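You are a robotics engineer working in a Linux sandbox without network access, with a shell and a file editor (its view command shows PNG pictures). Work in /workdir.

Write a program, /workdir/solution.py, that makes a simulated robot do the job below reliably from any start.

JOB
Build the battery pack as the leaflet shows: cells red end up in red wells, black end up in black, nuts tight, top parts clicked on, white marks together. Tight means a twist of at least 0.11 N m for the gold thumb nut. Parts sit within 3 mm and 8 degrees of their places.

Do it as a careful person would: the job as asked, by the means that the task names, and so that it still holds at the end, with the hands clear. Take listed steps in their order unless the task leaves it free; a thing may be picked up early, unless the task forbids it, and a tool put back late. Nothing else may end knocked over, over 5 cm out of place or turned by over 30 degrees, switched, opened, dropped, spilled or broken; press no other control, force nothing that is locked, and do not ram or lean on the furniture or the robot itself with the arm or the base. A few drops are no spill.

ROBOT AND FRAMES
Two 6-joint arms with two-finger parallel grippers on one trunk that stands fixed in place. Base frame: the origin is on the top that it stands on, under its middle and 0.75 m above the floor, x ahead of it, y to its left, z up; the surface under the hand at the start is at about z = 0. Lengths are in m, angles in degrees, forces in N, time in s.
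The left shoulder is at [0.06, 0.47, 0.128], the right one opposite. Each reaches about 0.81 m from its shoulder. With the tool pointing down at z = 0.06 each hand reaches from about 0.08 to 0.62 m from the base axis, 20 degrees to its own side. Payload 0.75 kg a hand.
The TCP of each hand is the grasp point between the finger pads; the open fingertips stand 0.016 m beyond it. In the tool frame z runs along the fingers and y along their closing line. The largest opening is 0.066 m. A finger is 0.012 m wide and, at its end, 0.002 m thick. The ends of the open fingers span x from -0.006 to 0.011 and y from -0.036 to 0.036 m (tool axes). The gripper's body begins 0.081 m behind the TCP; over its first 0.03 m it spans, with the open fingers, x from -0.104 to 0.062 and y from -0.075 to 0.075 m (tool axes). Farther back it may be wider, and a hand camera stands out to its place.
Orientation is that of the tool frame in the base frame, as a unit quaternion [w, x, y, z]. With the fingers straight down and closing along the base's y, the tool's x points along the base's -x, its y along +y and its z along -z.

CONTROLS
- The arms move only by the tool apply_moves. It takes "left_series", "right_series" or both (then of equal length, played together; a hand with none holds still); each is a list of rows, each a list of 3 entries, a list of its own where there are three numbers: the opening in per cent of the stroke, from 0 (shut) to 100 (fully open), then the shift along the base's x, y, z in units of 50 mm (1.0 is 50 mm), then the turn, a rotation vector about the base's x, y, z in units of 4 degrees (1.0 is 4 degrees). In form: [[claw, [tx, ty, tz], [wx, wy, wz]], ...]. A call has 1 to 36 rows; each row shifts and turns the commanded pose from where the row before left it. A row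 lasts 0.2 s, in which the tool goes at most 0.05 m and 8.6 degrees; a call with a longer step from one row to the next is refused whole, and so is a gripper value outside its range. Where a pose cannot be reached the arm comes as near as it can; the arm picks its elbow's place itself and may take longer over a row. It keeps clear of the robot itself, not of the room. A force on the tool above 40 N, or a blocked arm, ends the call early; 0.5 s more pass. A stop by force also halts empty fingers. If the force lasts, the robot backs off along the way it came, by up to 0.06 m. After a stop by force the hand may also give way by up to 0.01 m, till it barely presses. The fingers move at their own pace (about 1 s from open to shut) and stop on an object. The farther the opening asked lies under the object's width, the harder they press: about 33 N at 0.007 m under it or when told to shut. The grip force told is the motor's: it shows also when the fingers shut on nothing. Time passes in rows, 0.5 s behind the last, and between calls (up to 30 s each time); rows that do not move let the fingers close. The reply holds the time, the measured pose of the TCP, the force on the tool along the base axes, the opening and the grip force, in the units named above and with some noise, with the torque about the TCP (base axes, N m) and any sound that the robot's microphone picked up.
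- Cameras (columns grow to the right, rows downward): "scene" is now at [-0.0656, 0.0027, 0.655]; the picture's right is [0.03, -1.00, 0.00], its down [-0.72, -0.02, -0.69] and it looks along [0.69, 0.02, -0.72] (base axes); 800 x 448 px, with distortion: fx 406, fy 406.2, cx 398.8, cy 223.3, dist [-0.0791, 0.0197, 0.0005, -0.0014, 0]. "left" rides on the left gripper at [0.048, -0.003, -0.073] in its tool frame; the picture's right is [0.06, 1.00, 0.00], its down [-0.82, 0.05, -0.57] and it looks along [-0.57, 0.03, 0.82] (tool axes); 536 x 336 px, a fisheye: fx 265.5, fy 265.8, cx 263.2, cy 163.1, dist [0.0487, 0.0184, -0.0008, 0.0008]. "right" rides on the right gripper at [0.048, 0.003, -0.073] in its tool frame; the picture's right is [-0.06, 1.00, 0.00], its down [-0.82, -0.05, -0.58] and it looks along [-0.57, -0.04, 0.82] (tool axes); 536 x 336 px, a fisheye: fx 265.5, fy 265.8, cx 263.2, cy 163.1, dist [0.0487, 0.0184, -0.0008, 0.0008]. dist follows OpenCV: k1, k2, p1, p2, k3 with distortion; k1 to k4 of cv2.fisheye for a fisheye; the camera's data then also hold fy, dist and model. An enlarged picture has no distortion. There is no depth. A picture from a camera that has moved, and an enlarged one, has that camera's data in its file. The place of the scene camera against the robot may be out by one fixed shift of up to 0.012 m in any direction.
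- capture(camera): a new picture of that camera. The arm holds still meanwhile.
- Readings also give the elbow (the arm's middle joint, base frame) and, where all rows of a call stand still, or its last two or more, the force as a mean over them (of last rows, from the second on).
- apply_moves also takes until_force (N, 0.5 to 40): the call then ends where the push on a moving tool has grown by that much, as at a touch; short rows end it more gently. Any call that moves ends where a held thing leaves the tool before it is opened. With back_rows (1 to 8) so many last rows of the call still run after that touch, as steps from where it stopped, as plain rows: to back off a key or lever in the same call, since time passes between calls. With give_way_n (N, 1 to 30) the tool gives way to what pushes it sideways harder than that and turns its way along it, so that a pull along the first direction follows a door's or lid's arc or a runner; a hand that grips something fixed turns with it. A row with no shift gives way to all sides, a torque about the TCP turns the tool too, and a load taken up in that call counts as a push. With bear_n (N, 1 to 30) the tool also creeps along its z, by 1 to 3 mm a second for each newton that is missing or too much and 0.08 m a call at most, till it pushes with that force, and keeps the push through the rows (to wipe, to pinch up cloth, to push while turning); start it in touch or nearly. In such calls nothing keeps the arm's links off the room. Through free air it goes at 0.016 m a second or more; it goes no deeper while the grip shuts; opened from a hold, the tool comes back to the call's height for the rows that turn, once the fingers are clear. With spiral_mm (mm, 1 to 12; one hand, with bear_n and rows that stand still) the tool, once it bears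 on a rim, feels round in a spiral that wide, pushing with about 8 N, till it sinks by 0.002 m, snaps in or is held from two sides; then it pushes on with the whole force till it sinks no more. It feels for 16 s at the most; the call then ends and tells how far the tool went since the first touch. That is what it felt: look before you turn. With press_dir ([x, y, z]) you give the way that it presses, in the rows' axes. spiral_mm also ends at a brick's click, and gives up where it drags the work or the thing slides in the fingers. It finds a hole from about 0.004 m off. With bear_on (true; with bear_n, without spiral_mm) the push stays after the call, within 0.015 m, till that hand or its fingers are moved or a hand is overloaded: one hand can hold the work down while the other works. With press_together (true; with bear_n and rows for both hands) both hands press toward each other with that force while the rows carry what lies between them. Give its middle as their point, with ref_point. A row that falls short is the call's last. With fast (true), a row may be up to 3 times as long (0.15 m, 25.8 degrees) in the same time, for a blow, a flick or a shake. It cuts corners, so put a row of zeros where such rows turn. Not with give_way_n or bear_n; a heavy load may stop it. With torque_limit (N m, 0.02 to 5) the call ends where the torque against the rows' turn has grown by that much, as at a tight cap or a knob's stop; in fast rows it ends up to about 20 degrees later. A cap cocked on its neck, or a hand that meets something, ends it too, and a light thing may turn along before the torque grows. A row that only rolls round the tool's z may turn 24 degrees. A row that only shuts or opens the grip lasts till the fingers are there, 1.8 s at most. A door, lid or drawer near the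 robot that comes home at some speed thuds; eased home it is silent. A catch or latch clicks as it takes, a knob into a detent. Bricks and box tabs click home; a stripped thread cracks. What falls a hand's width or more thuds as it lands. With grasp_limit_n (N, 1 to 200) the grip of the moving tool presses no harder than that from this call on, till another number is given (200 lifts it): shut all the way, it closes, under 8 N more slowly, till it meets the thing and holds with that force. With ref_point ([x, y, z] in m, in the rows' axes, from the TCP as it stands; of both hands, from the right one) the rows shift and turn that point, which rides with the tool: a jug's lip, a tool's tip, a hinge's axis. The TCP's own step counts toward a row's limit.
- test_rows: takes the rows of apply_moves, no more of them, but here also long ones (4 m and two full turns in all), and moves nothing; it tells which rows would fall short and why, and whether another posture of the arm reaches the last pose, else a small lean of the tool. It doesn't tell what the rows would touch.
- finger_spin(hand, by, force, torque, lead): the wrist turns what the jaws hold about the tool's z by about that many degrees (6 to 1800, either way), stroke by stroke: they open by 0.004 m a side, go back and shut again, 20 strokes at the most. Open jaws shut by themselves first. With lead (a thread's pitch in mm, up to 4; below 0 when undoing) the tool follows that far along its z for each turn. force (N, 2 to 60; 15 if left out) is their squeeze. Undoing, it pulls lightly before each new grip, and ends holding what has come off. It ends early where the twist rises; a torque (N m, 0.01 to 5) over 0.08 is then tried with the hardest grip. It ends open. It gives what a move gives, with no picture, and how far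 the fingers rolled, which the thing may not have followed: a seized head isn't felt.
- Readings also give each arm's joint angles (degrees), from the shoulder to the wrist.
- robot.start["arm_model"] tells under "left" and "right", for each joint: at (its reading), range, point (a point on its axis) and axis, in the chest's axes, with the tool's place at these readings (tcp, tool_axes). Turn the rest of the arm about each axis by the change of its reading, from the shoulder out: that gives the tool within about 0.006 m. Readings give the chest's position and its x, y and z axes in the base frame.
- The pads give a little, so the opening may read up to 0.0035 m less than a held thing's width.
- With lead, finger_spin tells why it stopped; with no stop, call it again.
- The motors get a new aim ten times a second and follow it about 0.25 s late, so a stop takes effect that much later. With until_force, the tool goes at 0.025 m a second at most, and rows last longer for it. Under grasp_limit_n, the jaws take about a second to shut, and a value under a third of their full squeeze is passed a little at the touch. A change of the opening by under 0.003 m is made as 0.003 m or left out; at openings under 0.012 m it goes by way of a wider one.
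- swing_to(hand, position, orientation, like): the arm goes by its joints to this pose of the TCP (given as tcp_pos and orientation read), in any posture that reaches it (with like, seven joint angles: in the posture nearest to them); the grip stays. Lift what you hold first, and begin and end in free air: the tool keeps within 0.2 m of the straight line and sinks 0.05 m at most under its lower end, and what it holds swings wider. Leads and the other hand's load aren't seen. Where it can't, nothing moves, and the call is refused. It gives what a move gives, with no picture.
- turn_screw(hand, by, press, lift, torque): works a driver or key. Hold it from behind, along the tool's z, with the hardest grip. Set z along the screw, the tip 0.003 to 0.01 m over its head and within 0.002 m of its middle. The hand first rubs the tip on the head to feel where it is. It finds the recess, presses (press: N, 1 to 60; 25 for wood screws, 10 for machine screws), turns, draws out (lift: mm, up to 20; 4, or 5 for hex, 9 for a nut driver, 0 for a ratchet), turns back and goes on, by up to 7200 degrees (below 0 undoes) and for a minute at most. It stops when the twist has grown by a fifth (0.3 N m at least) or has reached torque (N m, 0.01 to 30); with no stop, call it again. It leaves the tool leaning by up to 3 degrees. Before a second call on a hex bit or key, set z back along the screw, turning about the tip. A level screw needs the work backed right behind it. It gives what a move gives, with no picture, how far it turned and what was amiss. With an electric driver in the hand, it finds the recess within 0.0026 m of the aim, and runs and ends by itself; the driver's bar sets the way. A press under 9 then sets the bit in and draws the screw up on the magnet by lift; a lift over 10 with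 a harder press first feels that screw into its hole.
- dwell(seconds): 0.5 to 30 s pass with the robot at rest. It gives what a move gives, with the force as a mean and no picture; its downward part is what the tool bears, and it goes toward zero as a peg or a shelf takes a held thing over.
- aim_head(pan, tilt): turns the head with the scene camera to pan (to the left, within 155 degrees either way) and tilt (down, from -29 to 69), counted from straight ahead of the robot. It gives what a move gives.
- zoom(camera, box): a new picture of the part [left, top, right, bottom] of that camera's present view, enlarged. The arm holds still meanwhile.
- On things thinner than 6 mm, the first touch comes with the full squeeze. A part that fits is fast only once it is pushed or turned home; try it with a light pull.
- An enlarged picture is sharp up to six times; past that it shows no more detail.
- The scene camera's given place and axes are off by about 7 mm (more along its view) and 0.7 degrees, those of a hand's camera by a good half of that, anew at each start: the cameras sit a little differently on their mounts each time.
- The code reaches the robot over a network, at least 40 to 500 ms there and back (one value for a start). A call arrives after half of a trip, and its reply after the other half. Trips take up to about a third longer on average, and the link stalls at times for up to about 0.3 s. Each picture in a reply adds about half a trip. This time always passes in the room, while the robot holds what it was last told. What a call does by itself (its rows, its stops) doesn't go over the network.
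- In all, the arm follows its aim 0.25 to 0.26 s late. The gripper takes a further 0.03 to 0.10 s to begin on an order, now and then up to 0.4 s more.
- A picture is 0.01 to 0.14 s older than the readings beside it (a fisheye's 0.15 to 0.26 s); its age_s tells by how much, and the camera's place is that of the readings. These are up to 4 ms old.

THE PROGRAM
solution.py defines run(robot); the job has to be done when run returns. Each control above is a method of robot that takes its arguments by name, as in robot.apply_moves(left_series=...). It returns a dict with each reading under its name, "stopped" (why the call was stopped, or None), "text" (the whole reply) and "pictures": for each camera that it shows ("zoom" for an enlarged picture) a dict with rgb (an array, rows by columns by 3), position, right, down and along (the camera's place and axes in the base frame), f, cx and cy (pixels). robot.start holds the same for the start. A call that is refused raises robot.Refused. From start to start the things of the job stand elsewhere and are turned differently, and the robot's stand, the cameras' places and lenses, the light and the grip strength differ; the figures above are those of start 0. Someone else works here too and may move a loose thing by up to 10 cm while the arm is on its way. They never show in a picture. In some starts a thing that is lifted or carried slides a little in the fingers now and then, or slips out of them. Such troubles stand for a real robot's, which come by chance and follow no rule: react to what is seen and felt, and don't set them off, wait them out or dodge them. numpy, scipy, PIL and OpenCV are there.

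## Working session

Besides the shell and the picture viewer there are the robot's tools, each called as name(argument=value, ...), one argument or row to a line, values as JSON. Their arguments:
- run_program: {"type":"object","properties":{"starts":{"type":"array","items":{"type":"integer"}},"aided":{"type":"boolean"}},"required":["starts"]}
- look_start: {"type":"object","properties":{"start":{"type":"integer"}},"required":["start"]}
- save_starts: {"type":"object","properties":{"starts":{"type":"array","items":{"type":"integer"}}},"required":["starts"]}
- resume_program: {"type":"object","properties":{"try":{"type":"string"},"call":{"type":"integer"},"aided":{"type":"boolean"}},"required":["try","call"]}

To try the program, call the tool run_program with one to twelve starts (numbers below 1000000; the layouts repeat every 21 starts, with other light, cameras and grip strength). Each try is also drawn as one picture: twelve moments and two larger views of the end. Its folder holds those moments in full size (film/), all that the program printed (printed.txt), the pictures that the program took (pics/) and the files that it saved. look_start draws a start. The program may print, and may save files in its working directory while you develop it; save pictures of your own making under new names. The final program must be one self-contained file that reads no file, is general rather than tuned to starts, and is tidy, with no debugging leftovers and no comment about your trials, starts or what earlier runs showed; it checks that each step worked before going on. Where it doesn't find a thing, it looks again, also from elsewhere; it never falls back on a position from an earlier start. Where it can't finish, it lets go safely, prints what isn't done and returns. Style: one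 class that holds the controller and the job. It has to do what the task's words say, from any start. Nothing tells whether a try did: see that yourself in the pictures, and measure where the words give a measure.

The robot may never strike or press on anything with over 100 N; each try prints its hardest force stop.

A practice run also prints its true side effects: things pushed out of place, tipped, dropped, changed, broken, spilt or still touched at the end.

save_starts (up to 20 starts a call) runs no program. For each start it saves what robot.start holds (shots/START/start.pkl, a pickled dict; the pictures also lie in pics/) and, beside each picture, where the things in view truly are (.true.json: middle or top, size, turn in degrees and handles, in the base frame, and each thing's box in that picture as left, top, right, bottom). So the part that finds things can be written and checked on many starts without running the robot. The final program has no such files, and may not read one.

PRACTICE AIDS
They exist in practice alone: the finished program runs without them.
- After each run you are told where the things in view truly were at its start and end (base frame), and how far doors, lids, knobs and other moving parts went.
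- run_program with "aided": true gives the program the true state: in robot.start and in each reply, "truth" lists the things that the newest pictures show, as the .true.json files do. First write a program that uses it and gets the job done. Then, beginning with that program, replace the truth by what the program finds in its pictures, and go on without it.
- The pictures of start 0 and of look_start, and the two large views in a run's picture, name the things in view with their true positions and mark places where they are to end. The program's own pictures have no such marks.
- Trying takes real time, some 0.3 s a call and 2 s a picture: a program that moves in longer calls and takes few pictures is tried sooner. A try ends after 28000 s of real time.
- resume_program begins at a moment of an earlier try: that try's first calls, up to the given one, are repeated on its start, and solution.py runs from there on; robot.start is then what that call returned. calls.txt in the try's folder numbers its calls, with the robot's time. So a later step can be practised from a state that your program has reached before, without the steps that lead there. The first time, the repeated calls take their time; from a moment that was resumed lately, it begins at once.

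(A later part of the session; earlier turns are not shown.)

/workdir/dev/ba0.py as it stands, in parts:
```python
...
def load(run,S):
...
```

```bash
cd /workdir; cat src/20_arm.py src/25_parts.py
```

```text
# ---------------------------------------------------------------- the arms

UPPER_ARM, FOREARM, HAND = np.array([59.55, 0, 300]), 300, 200
JOINT_LOW = np.array([-170, -100, 17, -150, 8, -168])
JOINT_HIGH = np.array([170, 66, 165, 150, 120, 168])
FULL_OPENING = 66
TIP = np.array([3.0, 0, 16])


def joint_frames(shoulder, q):
    """The frames of the six joints and of the tool, for one or many sets of joint angles."""
    frames = [hinge(2, q[..., 0], shoulder)]
    for k, (axis, at) in enumerate([(1, 0 * Z), (1, UPPER_ARM), (2, FOREARM * Z), (1, 0 * Z), (2, 0 * Z)], 1):
        frames.append(frames[-1] @ hinge(axis, q[..., k], at))
    return frames + [frames[-1] @ pose(HAND * Z)]


def tool_pose(shoulder, q):
    return joint_frames(shoulder, q)[-1]


def joint_angles(shoulder, T):
    """The joint angles for one or many tool poses; a pose too far off gives an elbow angle out of range."""
    wrist = T[..., :3, 3] - HAND * T[..., :3, 2] - shoulder
    upper, kink = norm(UPPER_ARM), np.arctan2(UPPER_ARM[0], UPPER_ARM[2])
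    bend = np.arccos(np.clip(((wrist ** 2).sum(-1) - upper ** 2 - FOREARM ** 2) / (2 * upper * FOREARM), -1, 1))
    waist = np.arctan2(wrist[..., 1], wrist[..., 0])
    lift = (np.arctan2(norm(wrist[..., :2], axis=-1), wrist[..., 2]) - kink
            - np.arctan2(FOREARM * np.sin(bend), upper + FOREARM * np.cos(bend)))
    forearm = hinge(2, np.degrees(waist)) @ hinge(1, np.degrees(lift + bend + kink))
    M = np.swapaxes(forearm, -1, -2) @ T
    return np.degrees(np.stack([waist, lift, bend + kink, np.arctan2(M[..., 1, 2], M[..., 0, 2]),
                                np.arccos(np.clip(M[..., 2, 2], -1, 1)), np.arctan2(M[..., 2, 1], -M[..., 2, 0])], -1))


def joint_room(q):
    return np.minimum(q - JOINT_LOW, JOINT_HIGH - q).min(-1)


def jacobian(shoulder, q, point=None):
    """The shift of a point (the TCP if none is given) and the turn of the tool for one degree of each joint."""
    *frames, T = joint_frames(shoulder, q)
    axes = np.array([F[:3, axis] for F, axis in zip(frames, (2, 1, 1, 2, 1, 2))])
    levers = (T[:3, 3] if point is None else point) - np.array([F[:3, 3] for F in frames])
    return np.vstack([np.radians(np.cross(axes, levers)).T, axes.T])


def finger(side, sections):
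    return hull(BLACK, [(x, side * y, z) for z, xs, ys in sections for x in xs for y in ys])


FINGER_SECTIONS = [(16, (-2, 8), (0, 1.6)), (-30, (-19.2, 16.9), (4.8, 22.3)), (-80, (-28, 28), (8, 32))]
FINGERTIPS = [solid(finger(side, FINGER_SECTIONS[:2])) for side in (1, -1)]
FINGER_ROOTS = [solid(finger(side, FINGER_SECTIONS[1:])) for side in (1, -1)]
PALM = solid(box(BLACK, 4, 0, (-110, -81), 30, 75), box(BLACK, 50, 0, (-95, -66), 14, 14),
             box(BLACK, -5, 0, (-150, -110), 32, 27), box(BLACK, -72, 0, (-156, -100), 34, 24))
LINKS = [(1, solid(box(BLACK, 0, 0, (60, 300), 20, 20), box(BLACK, 30, 0, (275, 325), 52, 46))),
         (2, solid(box(BLACK, 0, 0, (-20, 70), 22, 54), box(BLACK, 0, 0, (70, 200), 20, 26))),
         (3, solid(box(BLACK, 0, 0, (-110, 15), 24, 32))),
         (4, solid(box(BLACK, 0, 0, (-15, 60), 24, 38)))]
# ---------------------------------------------------------------- the kit

WELLS = [(x, y, RED if (x > 0) == (y == 0) else BLACK) for x in (16.5, -16.5) for y in (38, 0, -38)]
POSTS = (78, -78)
TRAY_FLOOR, WELL_FLOOR, SPACER_SEAT, COVER_SEAT, STUD_TOP = 5, 12, 56, 93, 107
CELL_LENGTH, COVER_THICKNESS = 65, 4
STUD_AT, SOCKET_AT, FRAME_AT = (12, 40), (-12, 16), (0, -27)

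HOLDER = solid(*[tube(colour, x, y, (WELL_FLOOR, 26), 13.45, 9.6) for x, y, colour in WELLS],
               *[tube(WHITE, x, y, (WELL_FLOOR - 0.2, WELL_FLOOR + 0.1), 6) for x, y, _ in WELLS],
               *[tube(BLACK, 0, y, (WELL_FLOOR, SPACER_SEAT), 8.3) for y in POSTS],
               *[tube(BLACK, 0, y, (SPACER_SEAT, COVER_SEAT), 5) for y in POSTS],
               *[tube(STEEL, 0, y, (COVER_SEAT, STUD_TOP), 2.4) for y in POSTS],
               box(YELLOW, 34.3, 75.2, (WELL_FLOOR, 20), 7.6, 9), box(WHITE, 38, 0, (WELL_FLOOR, 12.2), 4.6, 35))
HOLDER_PLATE = solid(box(GREY, 0, 0, (0, WELL_FLOOR), 45, 95))
TRAY = solid(box(GREY, 0, 0, (-TRAY_FLOOR, 0), 140, 420), *frame(GREY, 0, 0, (0, 4.4), 140, 420, 3.8),
             *[tube(GREY, x, y, (0, 14), 12.9, 10.5) for x in (25, 85) for y in (-170, -225, -280)],
             *[box(GREY, -75, -250 + y, (0, 11.5), 34.7, 3.7) for y in (-55, 55)],
             *[box(GREY, -80, 250 + y, (0, 11.5), 32.5, 3.7) for y in (-55, 55)],
             box(GREY, 0, 250, (0, 8.4), 5.5, 17))
BENCH = solid(box(MAT, -150, 0, (-TRAY_FLOOR - 30, -TRAY_FLOOR), 340, 700))

LEAFLET_FOOT = solid(box(WHITE, 0, 0, (0, 2), 96, 168))
LEAFLET_SHEET = solid(hull(WHITE, [(x + dx, y, z) for x, z in ((96, 8), (-20, 265)) for dx in (0, -3)
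                                   for y in (-210, 210)]))
LEAFLET_RIBS = solid(hull(ANY, [(x, y, z) for x, z in ((90, 2), (-85, 2), (0, 200)) for y in (-125, 125)]))

UPRIGHT, INVERTED, ON_SIDE, ON_EDGE = np.eye(3), turn(180 * X), turn(90 * Y), turn(90 * X)
SPINS = np.arange(0, 360, 15)
LEANS = np.arange(-175, 181, 5)


def grasps(point, width, azimuths, cost=0.0, leans=LEANS, deeper=0.0):
    """Grasps with the fingertips' middle at a point of the part, for each azimuth and lean of the tool."""
    found = []
    for azimuth, lean in itertools.product(azimuths, leans):
        ahead = deeper * np.sin(np.radians(lean)) * turn(azimuth * Z) @ X
        found.append(Record(T=pose(point + ahead, tool(azimuth, lean)) @ pose(-TIP), width=width, cost=cost))
    return found


def kind(name, shape, colours, spins, rests, holds, gates, push):
    """A kind of part.

    colours mark it in a picture, spins are the turns that leave it alike and rests its ways to lie;
    gates are the heights over its seat at which it meets something, and push is the force that seats it.
    """
    return Record(name=name, shape=shape, colours=colours, spins=hinge(2, np.array(spins)), round=len(spins) > 2,
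                  rests=rests, grasps=holds, gates=gates, push=push, points=thinned(shape.points, 5))


FROM_ABOVE, FROM_BELOW = LEANS[np.abs(LEANS) <= 90], LEANS[np.abs(LEANS) >= 90]
ALONG_X, ALONG_Y = (0, 180), (90, 270)

CELL = kind('cell', solid(tube(BLACK, 0, 0, (0, 11.3), 9), tube(TEAL, 0, 0, (11.3, 52.7), 9),
                          tube(RED, 0, 0, (52.7, CELL_LENGTH), 9), tube(STEEL, 0, 0, (CELL_LENGTH, 65.2), 4.2)),
            [TEAL], SPINS, [UPRIGHT, INVERTED, ON_SIDE],
            grasps(np.array([0, 0, 51]), 18, [0], 0, FROM_ABOVE, 2.5) +
            grasps(np.array([0, 0, 14]), 18, [0], 0, FROM_BELOW, 2.5), [14], 10)
SPACER = kind('spacer frame', solid(*[tube(WHITE, x, y, (0, 10), 12.85, 9.6) for x, y, _ in WELLS],
                                    *[tube(WHITE, 0, y, (0, 10), 10.5, 5.6) for y in POSTS],
                                    box(WHITE, 0, 0, (0, 10), 4, 70),
                                    *[box(WHITE, x, y, (3, 10), 2.6, 8) for x in (-16.5, 16.5) for y in (-19, 19)]),
              [WHITE], (0, 180), [UPRIGHT],
              grasps(np.array([0, 0, 3]), 58.7, ALONG_Y, 0, FROM_ABOVE, 2) +
              grasps(np.array([0, -78, 3]), 21, range(30, 151, 15), 4, FROM_ABOVE, 2) +
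              grasps(np.array([0, -78, 3]), 21, range(210, 331, 15), 4, FROM_ABOVE, 2), [51, 37, 21], 6)
LINK = kind('link', solid(*[tube(ORANGE, x, 0, (0, 10), 12.45) for x in (-16.5, 16.5)],
                          box(ORANGE, 0, 0, (7, 10), 16.5, 9), box(ORANGE, 0, 0, (10, 22), 16, 5.9)),
            [ORANGE], (0, 180), [UPRIGHT, INVERTED, ON_EDGE],
            grasps(np.array([0, 0, 15]), 12, [0], 0, FROM_ABOVE) +
            grasps(np.array([0, 0, 15.5]), 32, [90], 0.5, FROM_ABOVE, 1) +
            grasps(np.array([0, 0, 5]), 58, [90], 2, LEANS), [6], 8)
COVER = kind('cover', solid(box(BLUE, 0, 0, (0, COVER_THICKNESS), 27.8, 91.9),
                            *[tube(BLACK, 0, y, (3.9, 4.05), 3.3) for y in POSTS],
                            tube(YELLOW, *STUD_AT, (4, 13.3), 5.4), box(GREEN, *SOCKET_AT, (4, 12), 5.4, 17.1),
                            *frame(BLACK, *FRAME_AT, (4, 9.3), 12.8, 20.8, 2.4),
                            box(WHITE, 17.1, FRAME_AT[1], (4, 4.2), 2.2, 6)),
             [BLUE], (0,), [UPRIGHT, INVERTED],
             grasps(np.array([0, 0, 1.5]), 56, ALONG_Y, 0, LEANS) +
             [g for y in (-30, 30) for g in grasps(np.array([0, y, 1.5]), 56, ALONG_Y, 2, LEANS)], [14], 5)
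NUT = kind('nut', solid(tube(YELLOW, 0, 0, (0, 5), 6.3), tube(YELLOW, 0, 0, (5, 14), 11, 2.7)),
           [YELLOW], SPINS, [UPRIGHT, INVERTED], grasps(np.array([0, 0, 8]), 22, [0], 0, LEANS, 2), [10], 3)
CAP = kind('cap', solid(tube(YELLOW, 0, 0, (0, 15.5), 8.8)),
           [YELLOW], SPINS, [UPRIGHT, ON_SIDE], grasps(np.array([0, 0, 8]), 17.6, [0], 0, LEANS, 2), [9.5], 28)
FUSE = kind('fuse', solid(box(GREEN, 0, 0, (9.8, 28), 3.8, 14), box(GREEN, 0, 0, (28, 31), 4.9, 14.6),
                          *[box(WHITE, 0, y, (0, 9.8), 0.4, 4.1) for y in (-8.5, 8.5)]),
            [GREEN], (0, 180), [turn(85 * Y), UPRIGHT],
            grasps(np.array([0, 0, 19]), 28, [0], 0.5, LEANS) +
            grasps(np.array([0, 0, 18]), 8, [90], 0, FROM_ABOVE), [8], 28)
MODULE = kind('module', solid(box(BLACK, 0, 0, (0, 10.2), 9.9, 18.1), box(RED, 0, 0, (10.2, 12), 12.55, 20.05),
                              *[box(BLACK, -3, y, (12, 12.4), 5.3, 4.1) for y in (-12, 0, 12)],
                              box(WHITE, 9.9, 0, (12, 12.2), 2.1, 7)),
              [RED], (0,), [UPRIGHT, INVERTED],
              grasps(np.array([0, 0, 9.5]), 25, ALONG_Y, 0, LEANS) +
              grasps(np.array([0, 0, 9.5]), 40, ALONG_X, 0.3, LEANS), [5.5], 28)
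KIT = [(COVER, 1), (CELL, 6), (SPACER, 1), (LINK, 3), (FUSE, 1), (MODULE, 1), (NUT, 2), (CAP, 1)]
```

```bash
cd /workdir; cat src/30_vision.py; cat dev/lib.py dev/x1.py dev/e5.py
```

```text
# ---------------------------------------------------------------- vision

def camera_pose(picture):
    u, _, vt = np.linalg.svd(np.column_stack([picture['right'], picture['down'], picture['along']]))
    return pose(1000 * np.array(picture['position']), u @ vt)


def lens_pixel(picture, point):
    """Where a point in the camera's frame shows in its distorted picture."""
    out = np.hypot(point[0], point[1]) + 1e-9
    k = picture['dist']
    r = np.arctan2(out, point[2]) if len(k) == 4 else min(out / max(point[2], 1e-9), 1.5)
    bent = r * (1 + k[0] * r ** 2 + k[1] * r ** 4)
    return np.array([picture['cx'], picture['cy']]) + picture['f'] * bent * point[:2] / out


def make_view(picture, T, scene):
    """A pinhole picture of a scene from camera pose T, balanced so that the tray comes out mid grey."""
    rgb = picture['rgb'].astype(np.float32)
    view = Record(T=T, scene=scene, f=picture['f'], centre=np.array([picture['cx'], picture['cy']]),
                  size=np.array(rgb.shape[1::-1]), shares={})
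    few = rgb[::4, ::4].reshape(-1, 3)
    value = few.max(1)
    grey = few[(value - few.min(1) < 0.17 * value) & (value > 62) & (value < 215)]
    if len(grey) > 0.03 * len(few):
        rgb *= 128 / np.median(grey, axis=0)
    view.rgb = cv2.GaussianBlur(rgb, (0, 0), 0.7)
    return view


def project(view, points):
    p = place(inverse(view.T), points)
    return view.centre + view.f * p[..., :2] / np.maximum(p[..., 2:], 1)


def sight(view, pixels):
    """The unit rays through pixels."""
    p = (np.asarray(pixels, float) - view.centre) / view.f
    return unit(np.concatenate([p, np.ones_like(p[..., :1])], -1)) @ view.T[:3, :3].T


def at_height(view, pixels, z):
    rays = sight(view, pixels)
    return view.T[:3, 3] + rays * (z - view.T[2, 3]) / np.minimum(rays[..., 2:], -1e-3)


def in_frame(view, pixels, margin=3):
    return ((pixels > margin) & (pixels < view.size - 1 - margin)).all(-1)


def pixels_per_mm(view, point):
    return view.f / max((point - view.T[:3, 3]) @ view.T[:3, 2], 20)


def among(thing, things):
    return any(thing is other for other in things)


def colour_shares(rgb):
    """How well each pixel of a float image fits each colour class, from 0 to 1, along a new last axis."""
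    hue, saturation, value = cv2.split(cv2.cvtColor(rgb, cv2.COLOR_RGB2HSV))
    lit = ramp(saturation * value, 8, 22)

    def vivid(centre, width, least):
        return ramp(np.abs(wrap(hue - centre)), width + 7, width) * ramp(saturation, least - 0.12, least + 0.05) * lit

    plain = 1 - ramp(saturation, 0.2, 0.38) * lit
    shares = [vivid(357, 11, 0.33), vivid(24, 8, 0.38), vivid(49, 9, 0.42), vivid(130, 14, 0.52),
              vivid(187, 12, 0.45), vivid(226, 14, 0.35), plain * ramp(value, 115, 70),
              plain * ramp(value, 20, 45) * ramp(value, 225, 180), plain * ramp(value, 85, 165), plain,
              vivid(150, 18, 0.18), np.ones_like(hue)]
    return np.stack(shares, -1)


def coarse_shares(view, cell):
    """The colour shares of the view in square cells of so many pixels, with a stricter white."""
    if cell not in view.shares:
        width, height = view.size // cell
        small = cv2.resize(view.rgb[:height * cell, :width * cell], (width, height), interpolation=cv2.INTER_AREA)
        shares = colour_shares(small).astype(np.float32)
        shares[..., WHITE] *= ramp(small.max(2), 145, 180)
        view.shares[cell] = shares
    return view.shares[cell]


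def visible_edges(view, thing):
    """The body's edge points that the view should show, with what it should show to either side of them."""
    eye = view.T[:3, 3]
    local, tangents = outline(thing.shape, place(inverse(thing.T), eye))
    points = place(thing.T, local)
    pixels = project(view, points)
    index = np.flatnonzero(in_frame(view, pixels, 6) & ((points - eye) @ view.T[:3, 2] > 25))
    distance = norm(points[index] - eye, axis=1)
    index = index[cast(view.scene, eye, unit(points[index] - eye))[0] > distance - 0.5]
    along = unit(project(view, points[index] + 0.1 * tangents[index] @ thing.T[:3, :3].T) - pixels[index])
    across = along[:, ::-1] * [1, -1]
    slot = np.c_[pixels[index] // 5, np.abs(along[:, 0]) > 0.7]
    single = np.unique(slot, axis=0, return_index=True)[1]
    index, across = index[single], across[single]
    _, colours, normals, _ = cast(view.scene, eye, sight(view, np.vstack([pixels[index] + s * across for s in (-2, 2)])))
    colours, normals = colours.reshape(2, -1), normals.reshape(2, -1, 3)
    shade = BRIGHTNESS[colours] * (0.5 + 0.5 * np.maximum(normals[..., 2], 0))
    alike = (normals[0] * normals[1]).sum(1) > 0.7
    creased = ~alike & (np.abs(shade[0] - shade[1]) > 0.15 * shade.max(0)) & (colours[0] != BLACK)
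    keep = (colours[0] != colours[1]) | creased
    plain = np.isin(colours, (BLACK, GREY, WHITE)).all(0) | (colours[0] == colours[1])
    contrast = np.log(shade[1] / shade[0])
    rise = np.where(plain & (np.abs(contrast) > 0.3), np.sign(contrast), 0)
    return Record(local=local[index[keep]], across=across[keep], colours=colours[:, keep], rise=rise[keep])


def edge_scores(view, pixels, edges, reach):
    """How much the picture looks like each expected edge, at each whole step across it within reach."""
    steps = np.arange(-reach - 4, reach + 5)
    along = edges.across[:, ::-1] * [1, -1]
    grid = pixels[:, None] + steps[:, None] * edges.across[:, None]
    profile = sum(cv2.remap(view.rgb, (grid + s * along[:, None]).astype(np.float32), None, cv2.INTER_LINEAR,
                            borderMode=cv2.BORDER_REPLICATE) for s in (-1.3, 0, 1.3)) / 3
    change = (profile[:, 2:] - profile[:, :-2]) / 2
    slope = norm(change, axis=2)
    shares = colour_shares(profile)
    rows = np.arange(len(pixels))
    before, after = shares[rows, 1:-7, edges.colours[0]], shares[rows, 7:-1, edges.colours[1]]
    swapped = shares[rows, 1:-7, edges.colours[1]] * shares[rows, 7:-1, edges.colours[0]]
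    differ = ((edges.colours[0] != edges.colours[1]) & (edges.rise == 0))[:, None]
    inner = slope[:, 3:-3]
    score = inner / (inner + 6) * ramp(inner, 1.2, 2.5) * (0.12 + 0.88 * before) * (0.12 + 0.88 * after)
    score *= np.where(differ, 1 - 0.7 * swapped, 1) * (change[:, 3:-3].sum(2) * edges.rise[:, None] >= 0)
    return score, slope[:, 2:-2]


def find_edges(view, thing, reach):
    """The body's visible edge points, with where the picture shows each of them and how surely."""
    edges = visible_edges(view, thing)
    edges.pixels, edges.sure = project(view, place(thing.T, edges.local)), np.zeros(0)
    if len(edges.local):
        score, slope = edge_scores(view, edges.pixels, edges, reach)
        steps = np.arange(-reach, reach + 1)
        score = score * (slope[:, 1:-1] >= np.maximum(slope[:, :-2], slope[:, 2:]))
        best = (score * np.exp(-0.4 * (steps / reach) ** 2)).argmax(1)
        rows = np.arange(len(best))
        a, b, c = (slope[rows, best + k] for k in range(3))
        offset = steps[best] + np.clip(0.5 * (a - c) / np.minimum(a - 2 * b + c, -1e-6), -0.5, 0.5)
        edges.pixels += offset[:, None] * edges.across
        edges.sure = np.where(score[rows, best] > 0.06, score[rows, best], 0)
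    return edges


def edge_errors(view, thing, edges):
    return ((edges.pixels - project(view, place(thing.T, edges.local))) * edges.across).sum(1)


def agreement(views, thing):
    """The share of the body's expected edges that the views show, and the number of those expected."""
    hits = []
    for view in views:
        edges = find_edges(view, thing, 3)
        slack = np.clip(0.45 * pixels_per_mm(view, middle(thing)), 1.4, 2.5)
        hits += list((edges.sure > 0.12) & (np.abs(edge_errors(view, thing, edges)) < slack))
    return sum(hits) / (len(hits) + 2), len(hits)


def freedom(members, pivot, shift, twist):
    """One unknown motion of bodies or views, with its expected shift and twist about a pivot."""
    spread = np.r_[np.ones(3) * shift, np.ones(3) * twist]
    return Record(members=members, pivot=np.array(pivot, float), step=np.zeros(6), prior=np.diag(spread ** 2))


def adjust(matches, freedoms, tolerance):
    """One robust least-squares step of the freedoms toward matched edge points."""
    H = block_diag(*[inverse(f.prior) for f in freedoms])
    g = -H @ np.concatenate([f.step for f in freedoms])
    for view, thing, edges in matches:
        points, error = place(thing.T, edges.local), edge_errors(view, thing, edges)
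        seen = place(inverse(view.T), points)
        pull = np.c_[edges.across, -(edges.across * seen[:, :2]).sum(1) / seen[:, 2]]
        pull = (pull * view.f / seen[:, 2:]) @ view.T[:3, :3].T
        J = np.zeros((len(points), len(g)))
        for k, f in enumerate(freedoms):
            sign = among(thing, f.members) - among(view, f.members)
            if sign:
                J[:, 6 * k:6 * k + 6] = sign * np.c_[pull, np.radians(np.cross(points - f.pivot, pull))]
        weight = edges.sure / (1 + (error / tolerance) ** 2) ** 2
        weight *= 60 / (60 + weight.sum()) * 3 / max(tolerance, 1) ** 2
        H += J.T @ (weight[:, None] * J)
        g += J.T @ (weight * error)
    covariance = inverse(H)
    for k, (f, step) in enumerate(zip(freedoms, (covariance @ g).reshape(-1, 6))):
        motion = shifted(about(f.pivot, step[3:]), step[:3])
        for member in f.members:
            member.T = motion @ member.T
        f.step, f.pivot = f.step + step, f.pivot + step[:3]
        f.doubt = covariance[6 * k:6 * k + 6, 6 * k:6 * k + 6]


def fit(pairs, freedoms, reaches=(12, 7, 4, 3)):
    """Moves the freedoms till the edges of each (view, body) pair lie on those of the picture."""
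    for reach in reaches:
        matches = [(view, thing, find_edges(view, thing, reach)) for view, thing in pairs]
        for share in (0.6, 0.4, 0.3):
            adjust(matches, freedoms, share * reach)


def best_shift(view, bodies, reach):
    """The shift in pixels, within reach, that lays the bodies' colours best over the picture, and how well."""
    pixels = project(view, np.vstack([place(b.T, b.shape.points) for b in bodies]))
    low, high = np.maximum(pixels.min(0) - 12, 0), np.minimum(pixels.max(0) + 12, view.size - 1)
    if (high - low < 12).any():
        return np.zeros(2), 0.0
    cell = int(np.clip(np.sqrt(np.prod(high - low)) / 45, 2, 6))
    shares = coarse_shares(view, cell)
    low, high = (low // cell).astype(int), np.minimum(high // cell, np.array(shares.shape[1::-1]) - 1).astype(int)
    grid = np.stack(np.meshgrid(*map(np.arange, low, high + 1)), -1)
    _, colour, _, which = cast(view.scene, view.T[:3, 3], sight(view, (grid.reshape(-1, 2) + 0.5) * cell - 0.5))
    colour, which = colour.reshape(grid.shape[:2]), which.reshape(grid.shape[:2])
    own = np.isin(which, [i for i, b in enumerate(view.scene) if among(b, bodies)])
    span = int(reach // cell) + 1
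    total, area = np.zeros((2 * span + 1,) * 2, np.float32), 0
    for paint in (RED, ORANGE, YELLOW, GREEN, TEAL, BLUE, BLACK, WHITE):
        mask = (own & (colour == paint)).astype(np.float32)
        if mask.sum() > 3:
            rim = cv2.dilate(mask, np.ones((7, 7))) * (colour != paint) * (own | (colour != BLACK))
            worth = (0.4 if paint in (BLACK, WHITE) else 1) / np.sqrt(mask.sum())
            window = np.pad(shares[..., paint], span)[low[1]:high[1] + 2 * span + 1, low[0]:high[0] + 2 * span + 1]
            kernel = mask - rim * min(1, 0.8 * mask.sum() / (rim.sum() + 1))
            total += worth * cv2.matchTemplate(window, kernel.astype(np.float32), cv2.TM_CCORR)
            area += worth * mask.sum()
    if not area:
        return np.zeros(2), 0.0
    offsets = np.stack(np.meshgrid(*[np.arange(-span, span + 1)] * 2), -1) * cell
    total = total / area * (1 - 0.1 * (offsets ** 2).sum(-1) / reach ** 2)
    best = np.unravel_index(total.argmax(), total.shape)
    return offsets[best].astype(float), float(total[best])


def rough_fit(groups, freedoms, reach):
    """Moves the freedoms till the colours of each (view, bodies) group lie over those of the picture."""
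    matches = []
    for view, bodies in groups:
        edges = visible_edges(view, bodies[0])
        if len(edges.local) > 10:
            point = edges.local.mean(0)
            shift, score = best_shift(view, bodies, reach * pixels_per_mm(view, place(bodies[0].T, point)))
            if score > 0.25:
                pixel = project(view, place(bodies[0].T, point)) + shift
                matches.append((view, bodies[0], Record(local=np.array([point, point]), across=np.eye(2),
                                                        pixels=np.array([pixel, pixel]), sure=np.full(2, 600.0))))
    for _ in range(2):
        adjust(matches, freedoms, 30)


def stray_blobs(view, colour):
    """The middles and areas of the patches of a colour that the view's scene does not account for."""
    cell = 2
    mask = coarse_shares(view, cell)[..., colour] > 0.5
    pixels = (np.c_[columns, rows] + 0.5) * cell - 0.5
    known = np.zeros(mask.shape, np.uint8)
    for nudge in ((0, 0), (3, 0), (-3, 0), (0, 3), (0, -3)):
        known[rows, columns] |= cast(view.scene, view.T[:3, 3], sight(view, pixels + nudge))[1] == colour
    mask = cv2.morphologyEx((mask & (known == 0)).astype(np.uint8), cv2.MORPH_OPEN, np.ones((2, 2)))
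    count, labels = cv2.connectedComponents(cv2.dilate(mask, np.ones((5, 5))))
    patches = [np.argwhere((labels == k) & (mask > 0))[:, ::-1] for k in range(1, count)]
    return [((patch.mean(0) + 0.5) * cell - 0.5, len(patch) * cell ** 2) for patch in patches]
import glob,pickle,sys,time,json
for f in sorted(glob.glob('/workdir/src/[0-3]*.py')): exec(compile(open(f).read(),f,'exec'))
np.set_printoptions(precision=2,suppress=True,linewidth=190)
sys.path.append('/workdir'); from mont import mont
import pickle,time
def quat(q): return Rotation.from_quat([q[1],q[2],q[3],q[0]]).as_matrix()
class E:
    def __init__(s,robot):
        s.r=robot; s.log=[]; s.sh={'left':np.array([60,470,128.]),'right':np.array([60,-470,128.])}; s.st=robot.start
        s.cmd={h:s.T(h) for h in s.sh}; s.g={h:100 for h in s.sh}
    def T(s,h): return pose(np.array(s.st[h+'_tcp_pos'])*1000,quat(s.st[h+'_orientation']))
    def q(s,h):
        j=s.st[h+'_joint angles']; return np.array([j[0],j[1],j[3],j[4],j[5],j[6]])*([-1,1,1,-1,1,-1] if h=='left' else 1)
    def keep(s,r,tag):
        if 'left_tcp_pos' in r: s.st=r
        d={k:v for k,v in r.items() if k!='pictures'}; d['pictures']={c:{k:v for k,v in p.items() if k!='rgb'} for c,p in r.get('pictures',{}).items()}
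        d['tag']=tag; d['cmd']=dict(s.cmd); s.log.append(d); return r
    def poses(s,h,P,tag='',**kw):
        rows=[]
        for T in P:
            t=twist_between(s.cmd[h],T); n=int(max(1,np.ceil(norm(t[:3])/45),np.ceil(norm(t[3:])/8))); s.cmd[h]=T
            rows+=[[s.g[h],list(t[:3]/n/50),list(t[3:]/n/4)]]*n
        for i in range(0,len(rows),36):
            r=s.keep(s.r.apply_moves(**{h+'_series':rows[i:i+36]},**kw),tag)
            if r['stopped'] or 'reach' in r['text']: print('!!',tag,r['stopped'],[l for l in r['text'].split('\n') if 'reach' in l])
        return r
    def jgo(s,h,q,tag='',tail=(),**kw):
        q0=joint_angles(s.sh[h],s.cmd[h]); d,a=apart(s.cmd[h],tool_pose(s.sh[h],q)); n=int(max(1,d/30,np.abs(q-q0).max()/5))
        P=[tool_pose(s.sh[h],q0+(q-q0)*(i+1)/n) for i in range(n)]
        return s.poses(h,P+[P[-1]@t for t in tail],tag,**kw)
    def save(s): pickle.dump(s.log,open('log.pkl','wb'))
def run(robot):
    x=E(robot)
    for h,sg in (('left',1),('right',-1)):
        x.jgo(h,joint_angles(x.sh[h],pose([330,620*sg,260],tool(30*sg,0))),'park')
    x.keep(robot.aim_head(pan=0,tilt=52),'head'); lens=x.keep(robot.capture(camera='scene'),'scene')['pictures']['scene']
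    def z(p,w,aspect,tag):
        c=place(inverse(camera_pose(lens)),p); px=lens_pixel(lens,c); half=np.array([1,aspect])*w/2*lens['f']/c[2]
        px=np.clip(px,half,[800,448]-half); x.keep(robot.zoom(camera='scene',box=[int(v) for v in np.r_[px-half,px+half]]),tag)
    for y in (0,-350,350): z([480,y,20],500,.75,'tile')
    z([220,50,100],640,.75,'leaf')
    z([490,30,40],330,.75,'holder')
    h='left'; x.jgo(h,joint_angles(x.sh[h],pose([560,250,200],tool(-40,35))),'arm',tail=[np.eye(4)]*2)
    z([330,330,250],700,.9,'arm')
    x.save()
```

```bash
cd /workdir; ls runs/009_start9 runs/009_start9/pics; cat mont.py; python3 mont.py s9 3 0.6 runs/009_start9/pics/*zoom.png; cat runs/009_start9/pics/$(ls runs/009_start9/pics | grep zoom.json | head -1); ls v | head -50
```

```text
runs/009_start9:
calls.txt
film
film.png
log.pkl
pics
printed.txt
solution.py

runs/009_start9/pics:
000_left.json
000_left.png
000_right.json
000_right.png
000_scene.json
000_scene.png
005_scene.json
005_scene.png
006_zoom.json
006_zoom.png
007_zoom.json
007_zoom.png
008_zoom.json
008_zoom.png
009_zoom.json
009_zoom.png
010_zoom.json
010_zoom.png
012_zoom.json
012_zoom.png
import sys,cv2,numpy as np
def mont(files,out,cols=2,scale=1.0):
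    ims=[cv2.imread(f) if isinstance(f,str) else f for f in files]
    ims=[cv2.resize(i,None,fx=scale,fy=scale,interpolation=cv2.INTER_AREA if scale<1 else cv2.INTER_CUBIC) if scale!=1 else i.copy() for i in ims]
    for f,i in zip(files,ims):
        if isinstance(f,str): cv2.putText(i,f.split('/')[-1][:-4],(3,14),0,0.5,(0,255,255),1)
    h=max(i.shape[0] for i in ims);w=max(i.shape[1] for i in ims)
    rows=(len(ims)+cols-1)//cols
    M=np.zeros((rows*h,cols*w,3),np.uint8)
    for k,i in enumerate(ims): M[k//cols*h:k//cols*h+i.shape[0],k%cols*w:k%cols*w+i.shape[1]]=i
    cv2.imwrite(out,M); print(M.shape)
if __name__=='__main__':
    mont(sys.argv[4:],sys.argv[1],int(sys.argv[2]),float(sys.argv[3]))
{"position": [-0.0724, -0.0001, 0.6457], "right": [-0.0009, -1.0, 0.0], "down": [-0.787, 0.0007, -0.6169], "along": [0.6169, -0.0006, -0.787], "f": 981.4, "cx": 401.7, "cy": 284.3, "age_s": 0.04}a.png
b.png
l
m0.png
m12.png
m18.png
m6.pngTraceback (most recent call last):
  File "/workdir/mont.py", line 13, in <module>
    mont(sys.argv[4:],sys.argv[1],int(sys.argv[2]),float(sys.argv[3]))
    ~~~~^^^^^^^^^^^^^^^^^^^^^^^^^^^^^^^^^^^^^^^^^^^^^^^^^^^^^^^^^^^^^^
  File "/workdir/mont.py", line 11, in mont
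    cv2.imwrite(out,M); print(M.shape)
    ~~~~~~~~~~~^^^^^^^
cv2.error: OpenCV(4.12.0) /io/opencv/modules/imgcodecs/src/loadsave.cpp:1051: error: (-2:Unspecified error) could not find a writer for the specified extension in function 'imwrite_'
```

```bash
cd /workdir; python3 mont.py v/a.png 3 0.8 runs/009_start9/pics/*zoom.png
```

```text
(716, 1920, 3)
```

View /workdir/v/a.png

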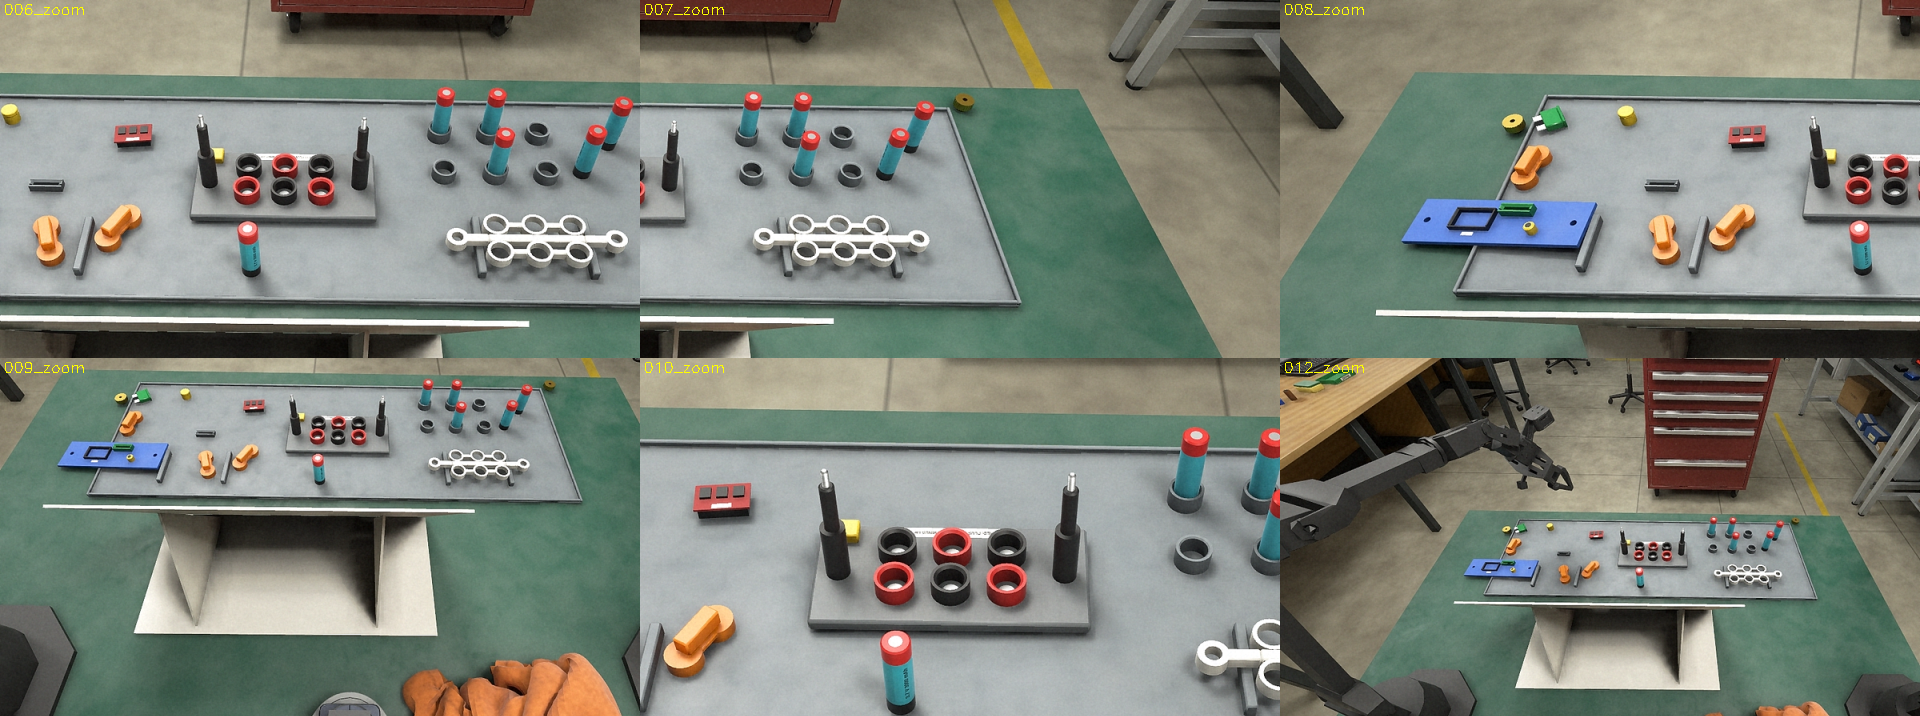

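```bash
cd /workdir; ls runs/009_start9/film; python3 - <<'E'
import pickle
L=pickle.load(open('runs/009_start9/log.pkl','rb'))
for d in L: print(d['tag'],list(d['pictures']),len(d.get('truth',[])))
for t in L[3]['truth']: print(t)
E
python3 mont.py v/a.png 2 1 $(ls runs/009_start9/film/* | tail -2) runs/009_start9/pics/009_zoom.png runs/009_start9/pics/012_zoom.png
```

```text
00_0s.png
01_0s.png
02_7s.png
03_7s.png
04_7s.png
05_7s.png
06_9s.png
07_9s.png
08_9s.png
09_9s.png
10_13s.png
11_13s.png
park [] 16
park [] 15
head [] 15
scene ['scene'] 16
tile ['zoom'] 16
tile ['zoom'] 16
tile ['zoom'] 16
leaf ['zoom'] 16
holder ['zoom'] 16
arm [] 16
arm ['zoom'] 16
{'name': 'pack cell', 'centre': [0.575, -0.14, 0.038], 'size': [0.018, 0.018, 0.065], 'yaw': 90.0, 'tilt': 0, 'foot_top_z': [0.005, 0.07]}
{'name': 'pack cell', 'centre': [0.575, -0.195, 0.038], 'size': [0.018, 0.018, 0.065], 'yaw': 90.0, 'tilt': 0, 'foot_top_z': [0.005, 0.07]}
{'name': 'pack cell', 'centre': [0.564, -0.327, 0.038], 'size': [0.018, 0.018, 0.065], 'yaw': 12.0, 'tilt': 0, 'foot_top_z': [0.005, 0.07]}
{'name': 'pack cell', 'centre': [0.387, 0.059, 0.038], 'size': [0.018, 0.018, 0.065], 'yaw': -54.0, 'tilt': 0, 'foot_top_z': [0.005, 0.07]}
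{'name': 'pack cell', 'centre': [0.515, -0.195, 0.038], 'size': [0.018, 0.018, 0.065], 'yaw': 90.0, 'tilt': 0, 'foot_top_z': [0.005, 0.07]}
{'name': 'pack cell', 'centre': [0.521, -0.29, 0.038], 'size': [0.018, 0.018, 0.065], 'yaw': -177.0, 'tilt': 0, 'foot_top_z': [0.005, 0.07]}
{'name': 'cell spacer frame', 'centre': [0.415, -0.22, 0.022], 'size': [0.177, 0.059, 0.01], 'yaw': 90.0, 'tilt': 0, 'foot_top_z': [0.017, 0.027]}
{'name': 'cell link', 'centre': [0.433, 0.195, 0.016], 'size': [0.025, 0.058, 0.022], 'yaw': -119.0, 'tilt': 0, 'foot_top_z': [0.005, 0.027]}
{'name': 'cell link', 'centre': [0.416, 0.261, 0.016], 'size': [0.025, 0.058, 0.022], 'yaw': -71.0, 'tilt': 0, 'foot_top_z': [0.005, 0.027]}
{'name': 'cell link', 'centre': [0.512, 0.426, 0.016], 'size': [0.025, 0.058, 0.022], 'yaw': 82.0, 'tilt': 0, 'foot_top_z': [0.005, 0.027]}
{'name': 'pack cover', 'centre': [0.432, 0.43, 0.019], 'size': [0.184, 0.056, 0.015], 'yaw': -94.0, 'tilt': 4, 'foot_top_z': [0.005, 0.032]}
{'name': 'gold thumb nut', 'centre': [0.639, -0.41, 0.007], 'size': [0.022, 0.022, 0.014], 'yaw': 20.0, 'tilt': 0, 'foot_top_z': [0.0, 0.014]}
{'name': 'gold thumb nut', 'centre': [0.58, 0.469, 0.007], 'size': [0.022, 0.022, 0.014], 'yaw': -166.0, 'tilt': 0, 'foot_top_z': [0.0, 0.014]}
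{'name': 'balance module', 'centre': [0.561, 0.199, 0.011], 'size': [0.04, 0.025, 0.012], 'yaw': -84.0, 'tilt': 0, 'foot_top_z': [0.005, 0.017]}
{'name': 'green plug-in fuse', 'centre': [0.585, 0.43, 0.011], 'size': [0.03, 0.01, 0.031], 'yaw': 32.0, 'tilt': 93, 'foot_top_z': [0.005, 0.017]}
{'name': 'yellow dust cap', 'centre': [0.592, 0.342, 0.013], 'size': [0.018, 0.018, 0.016], 'yaw': 6.0, 'tilt': 0, 'foot_top_z': [0.005, 0.021]}
(896, 1600, 3)
```

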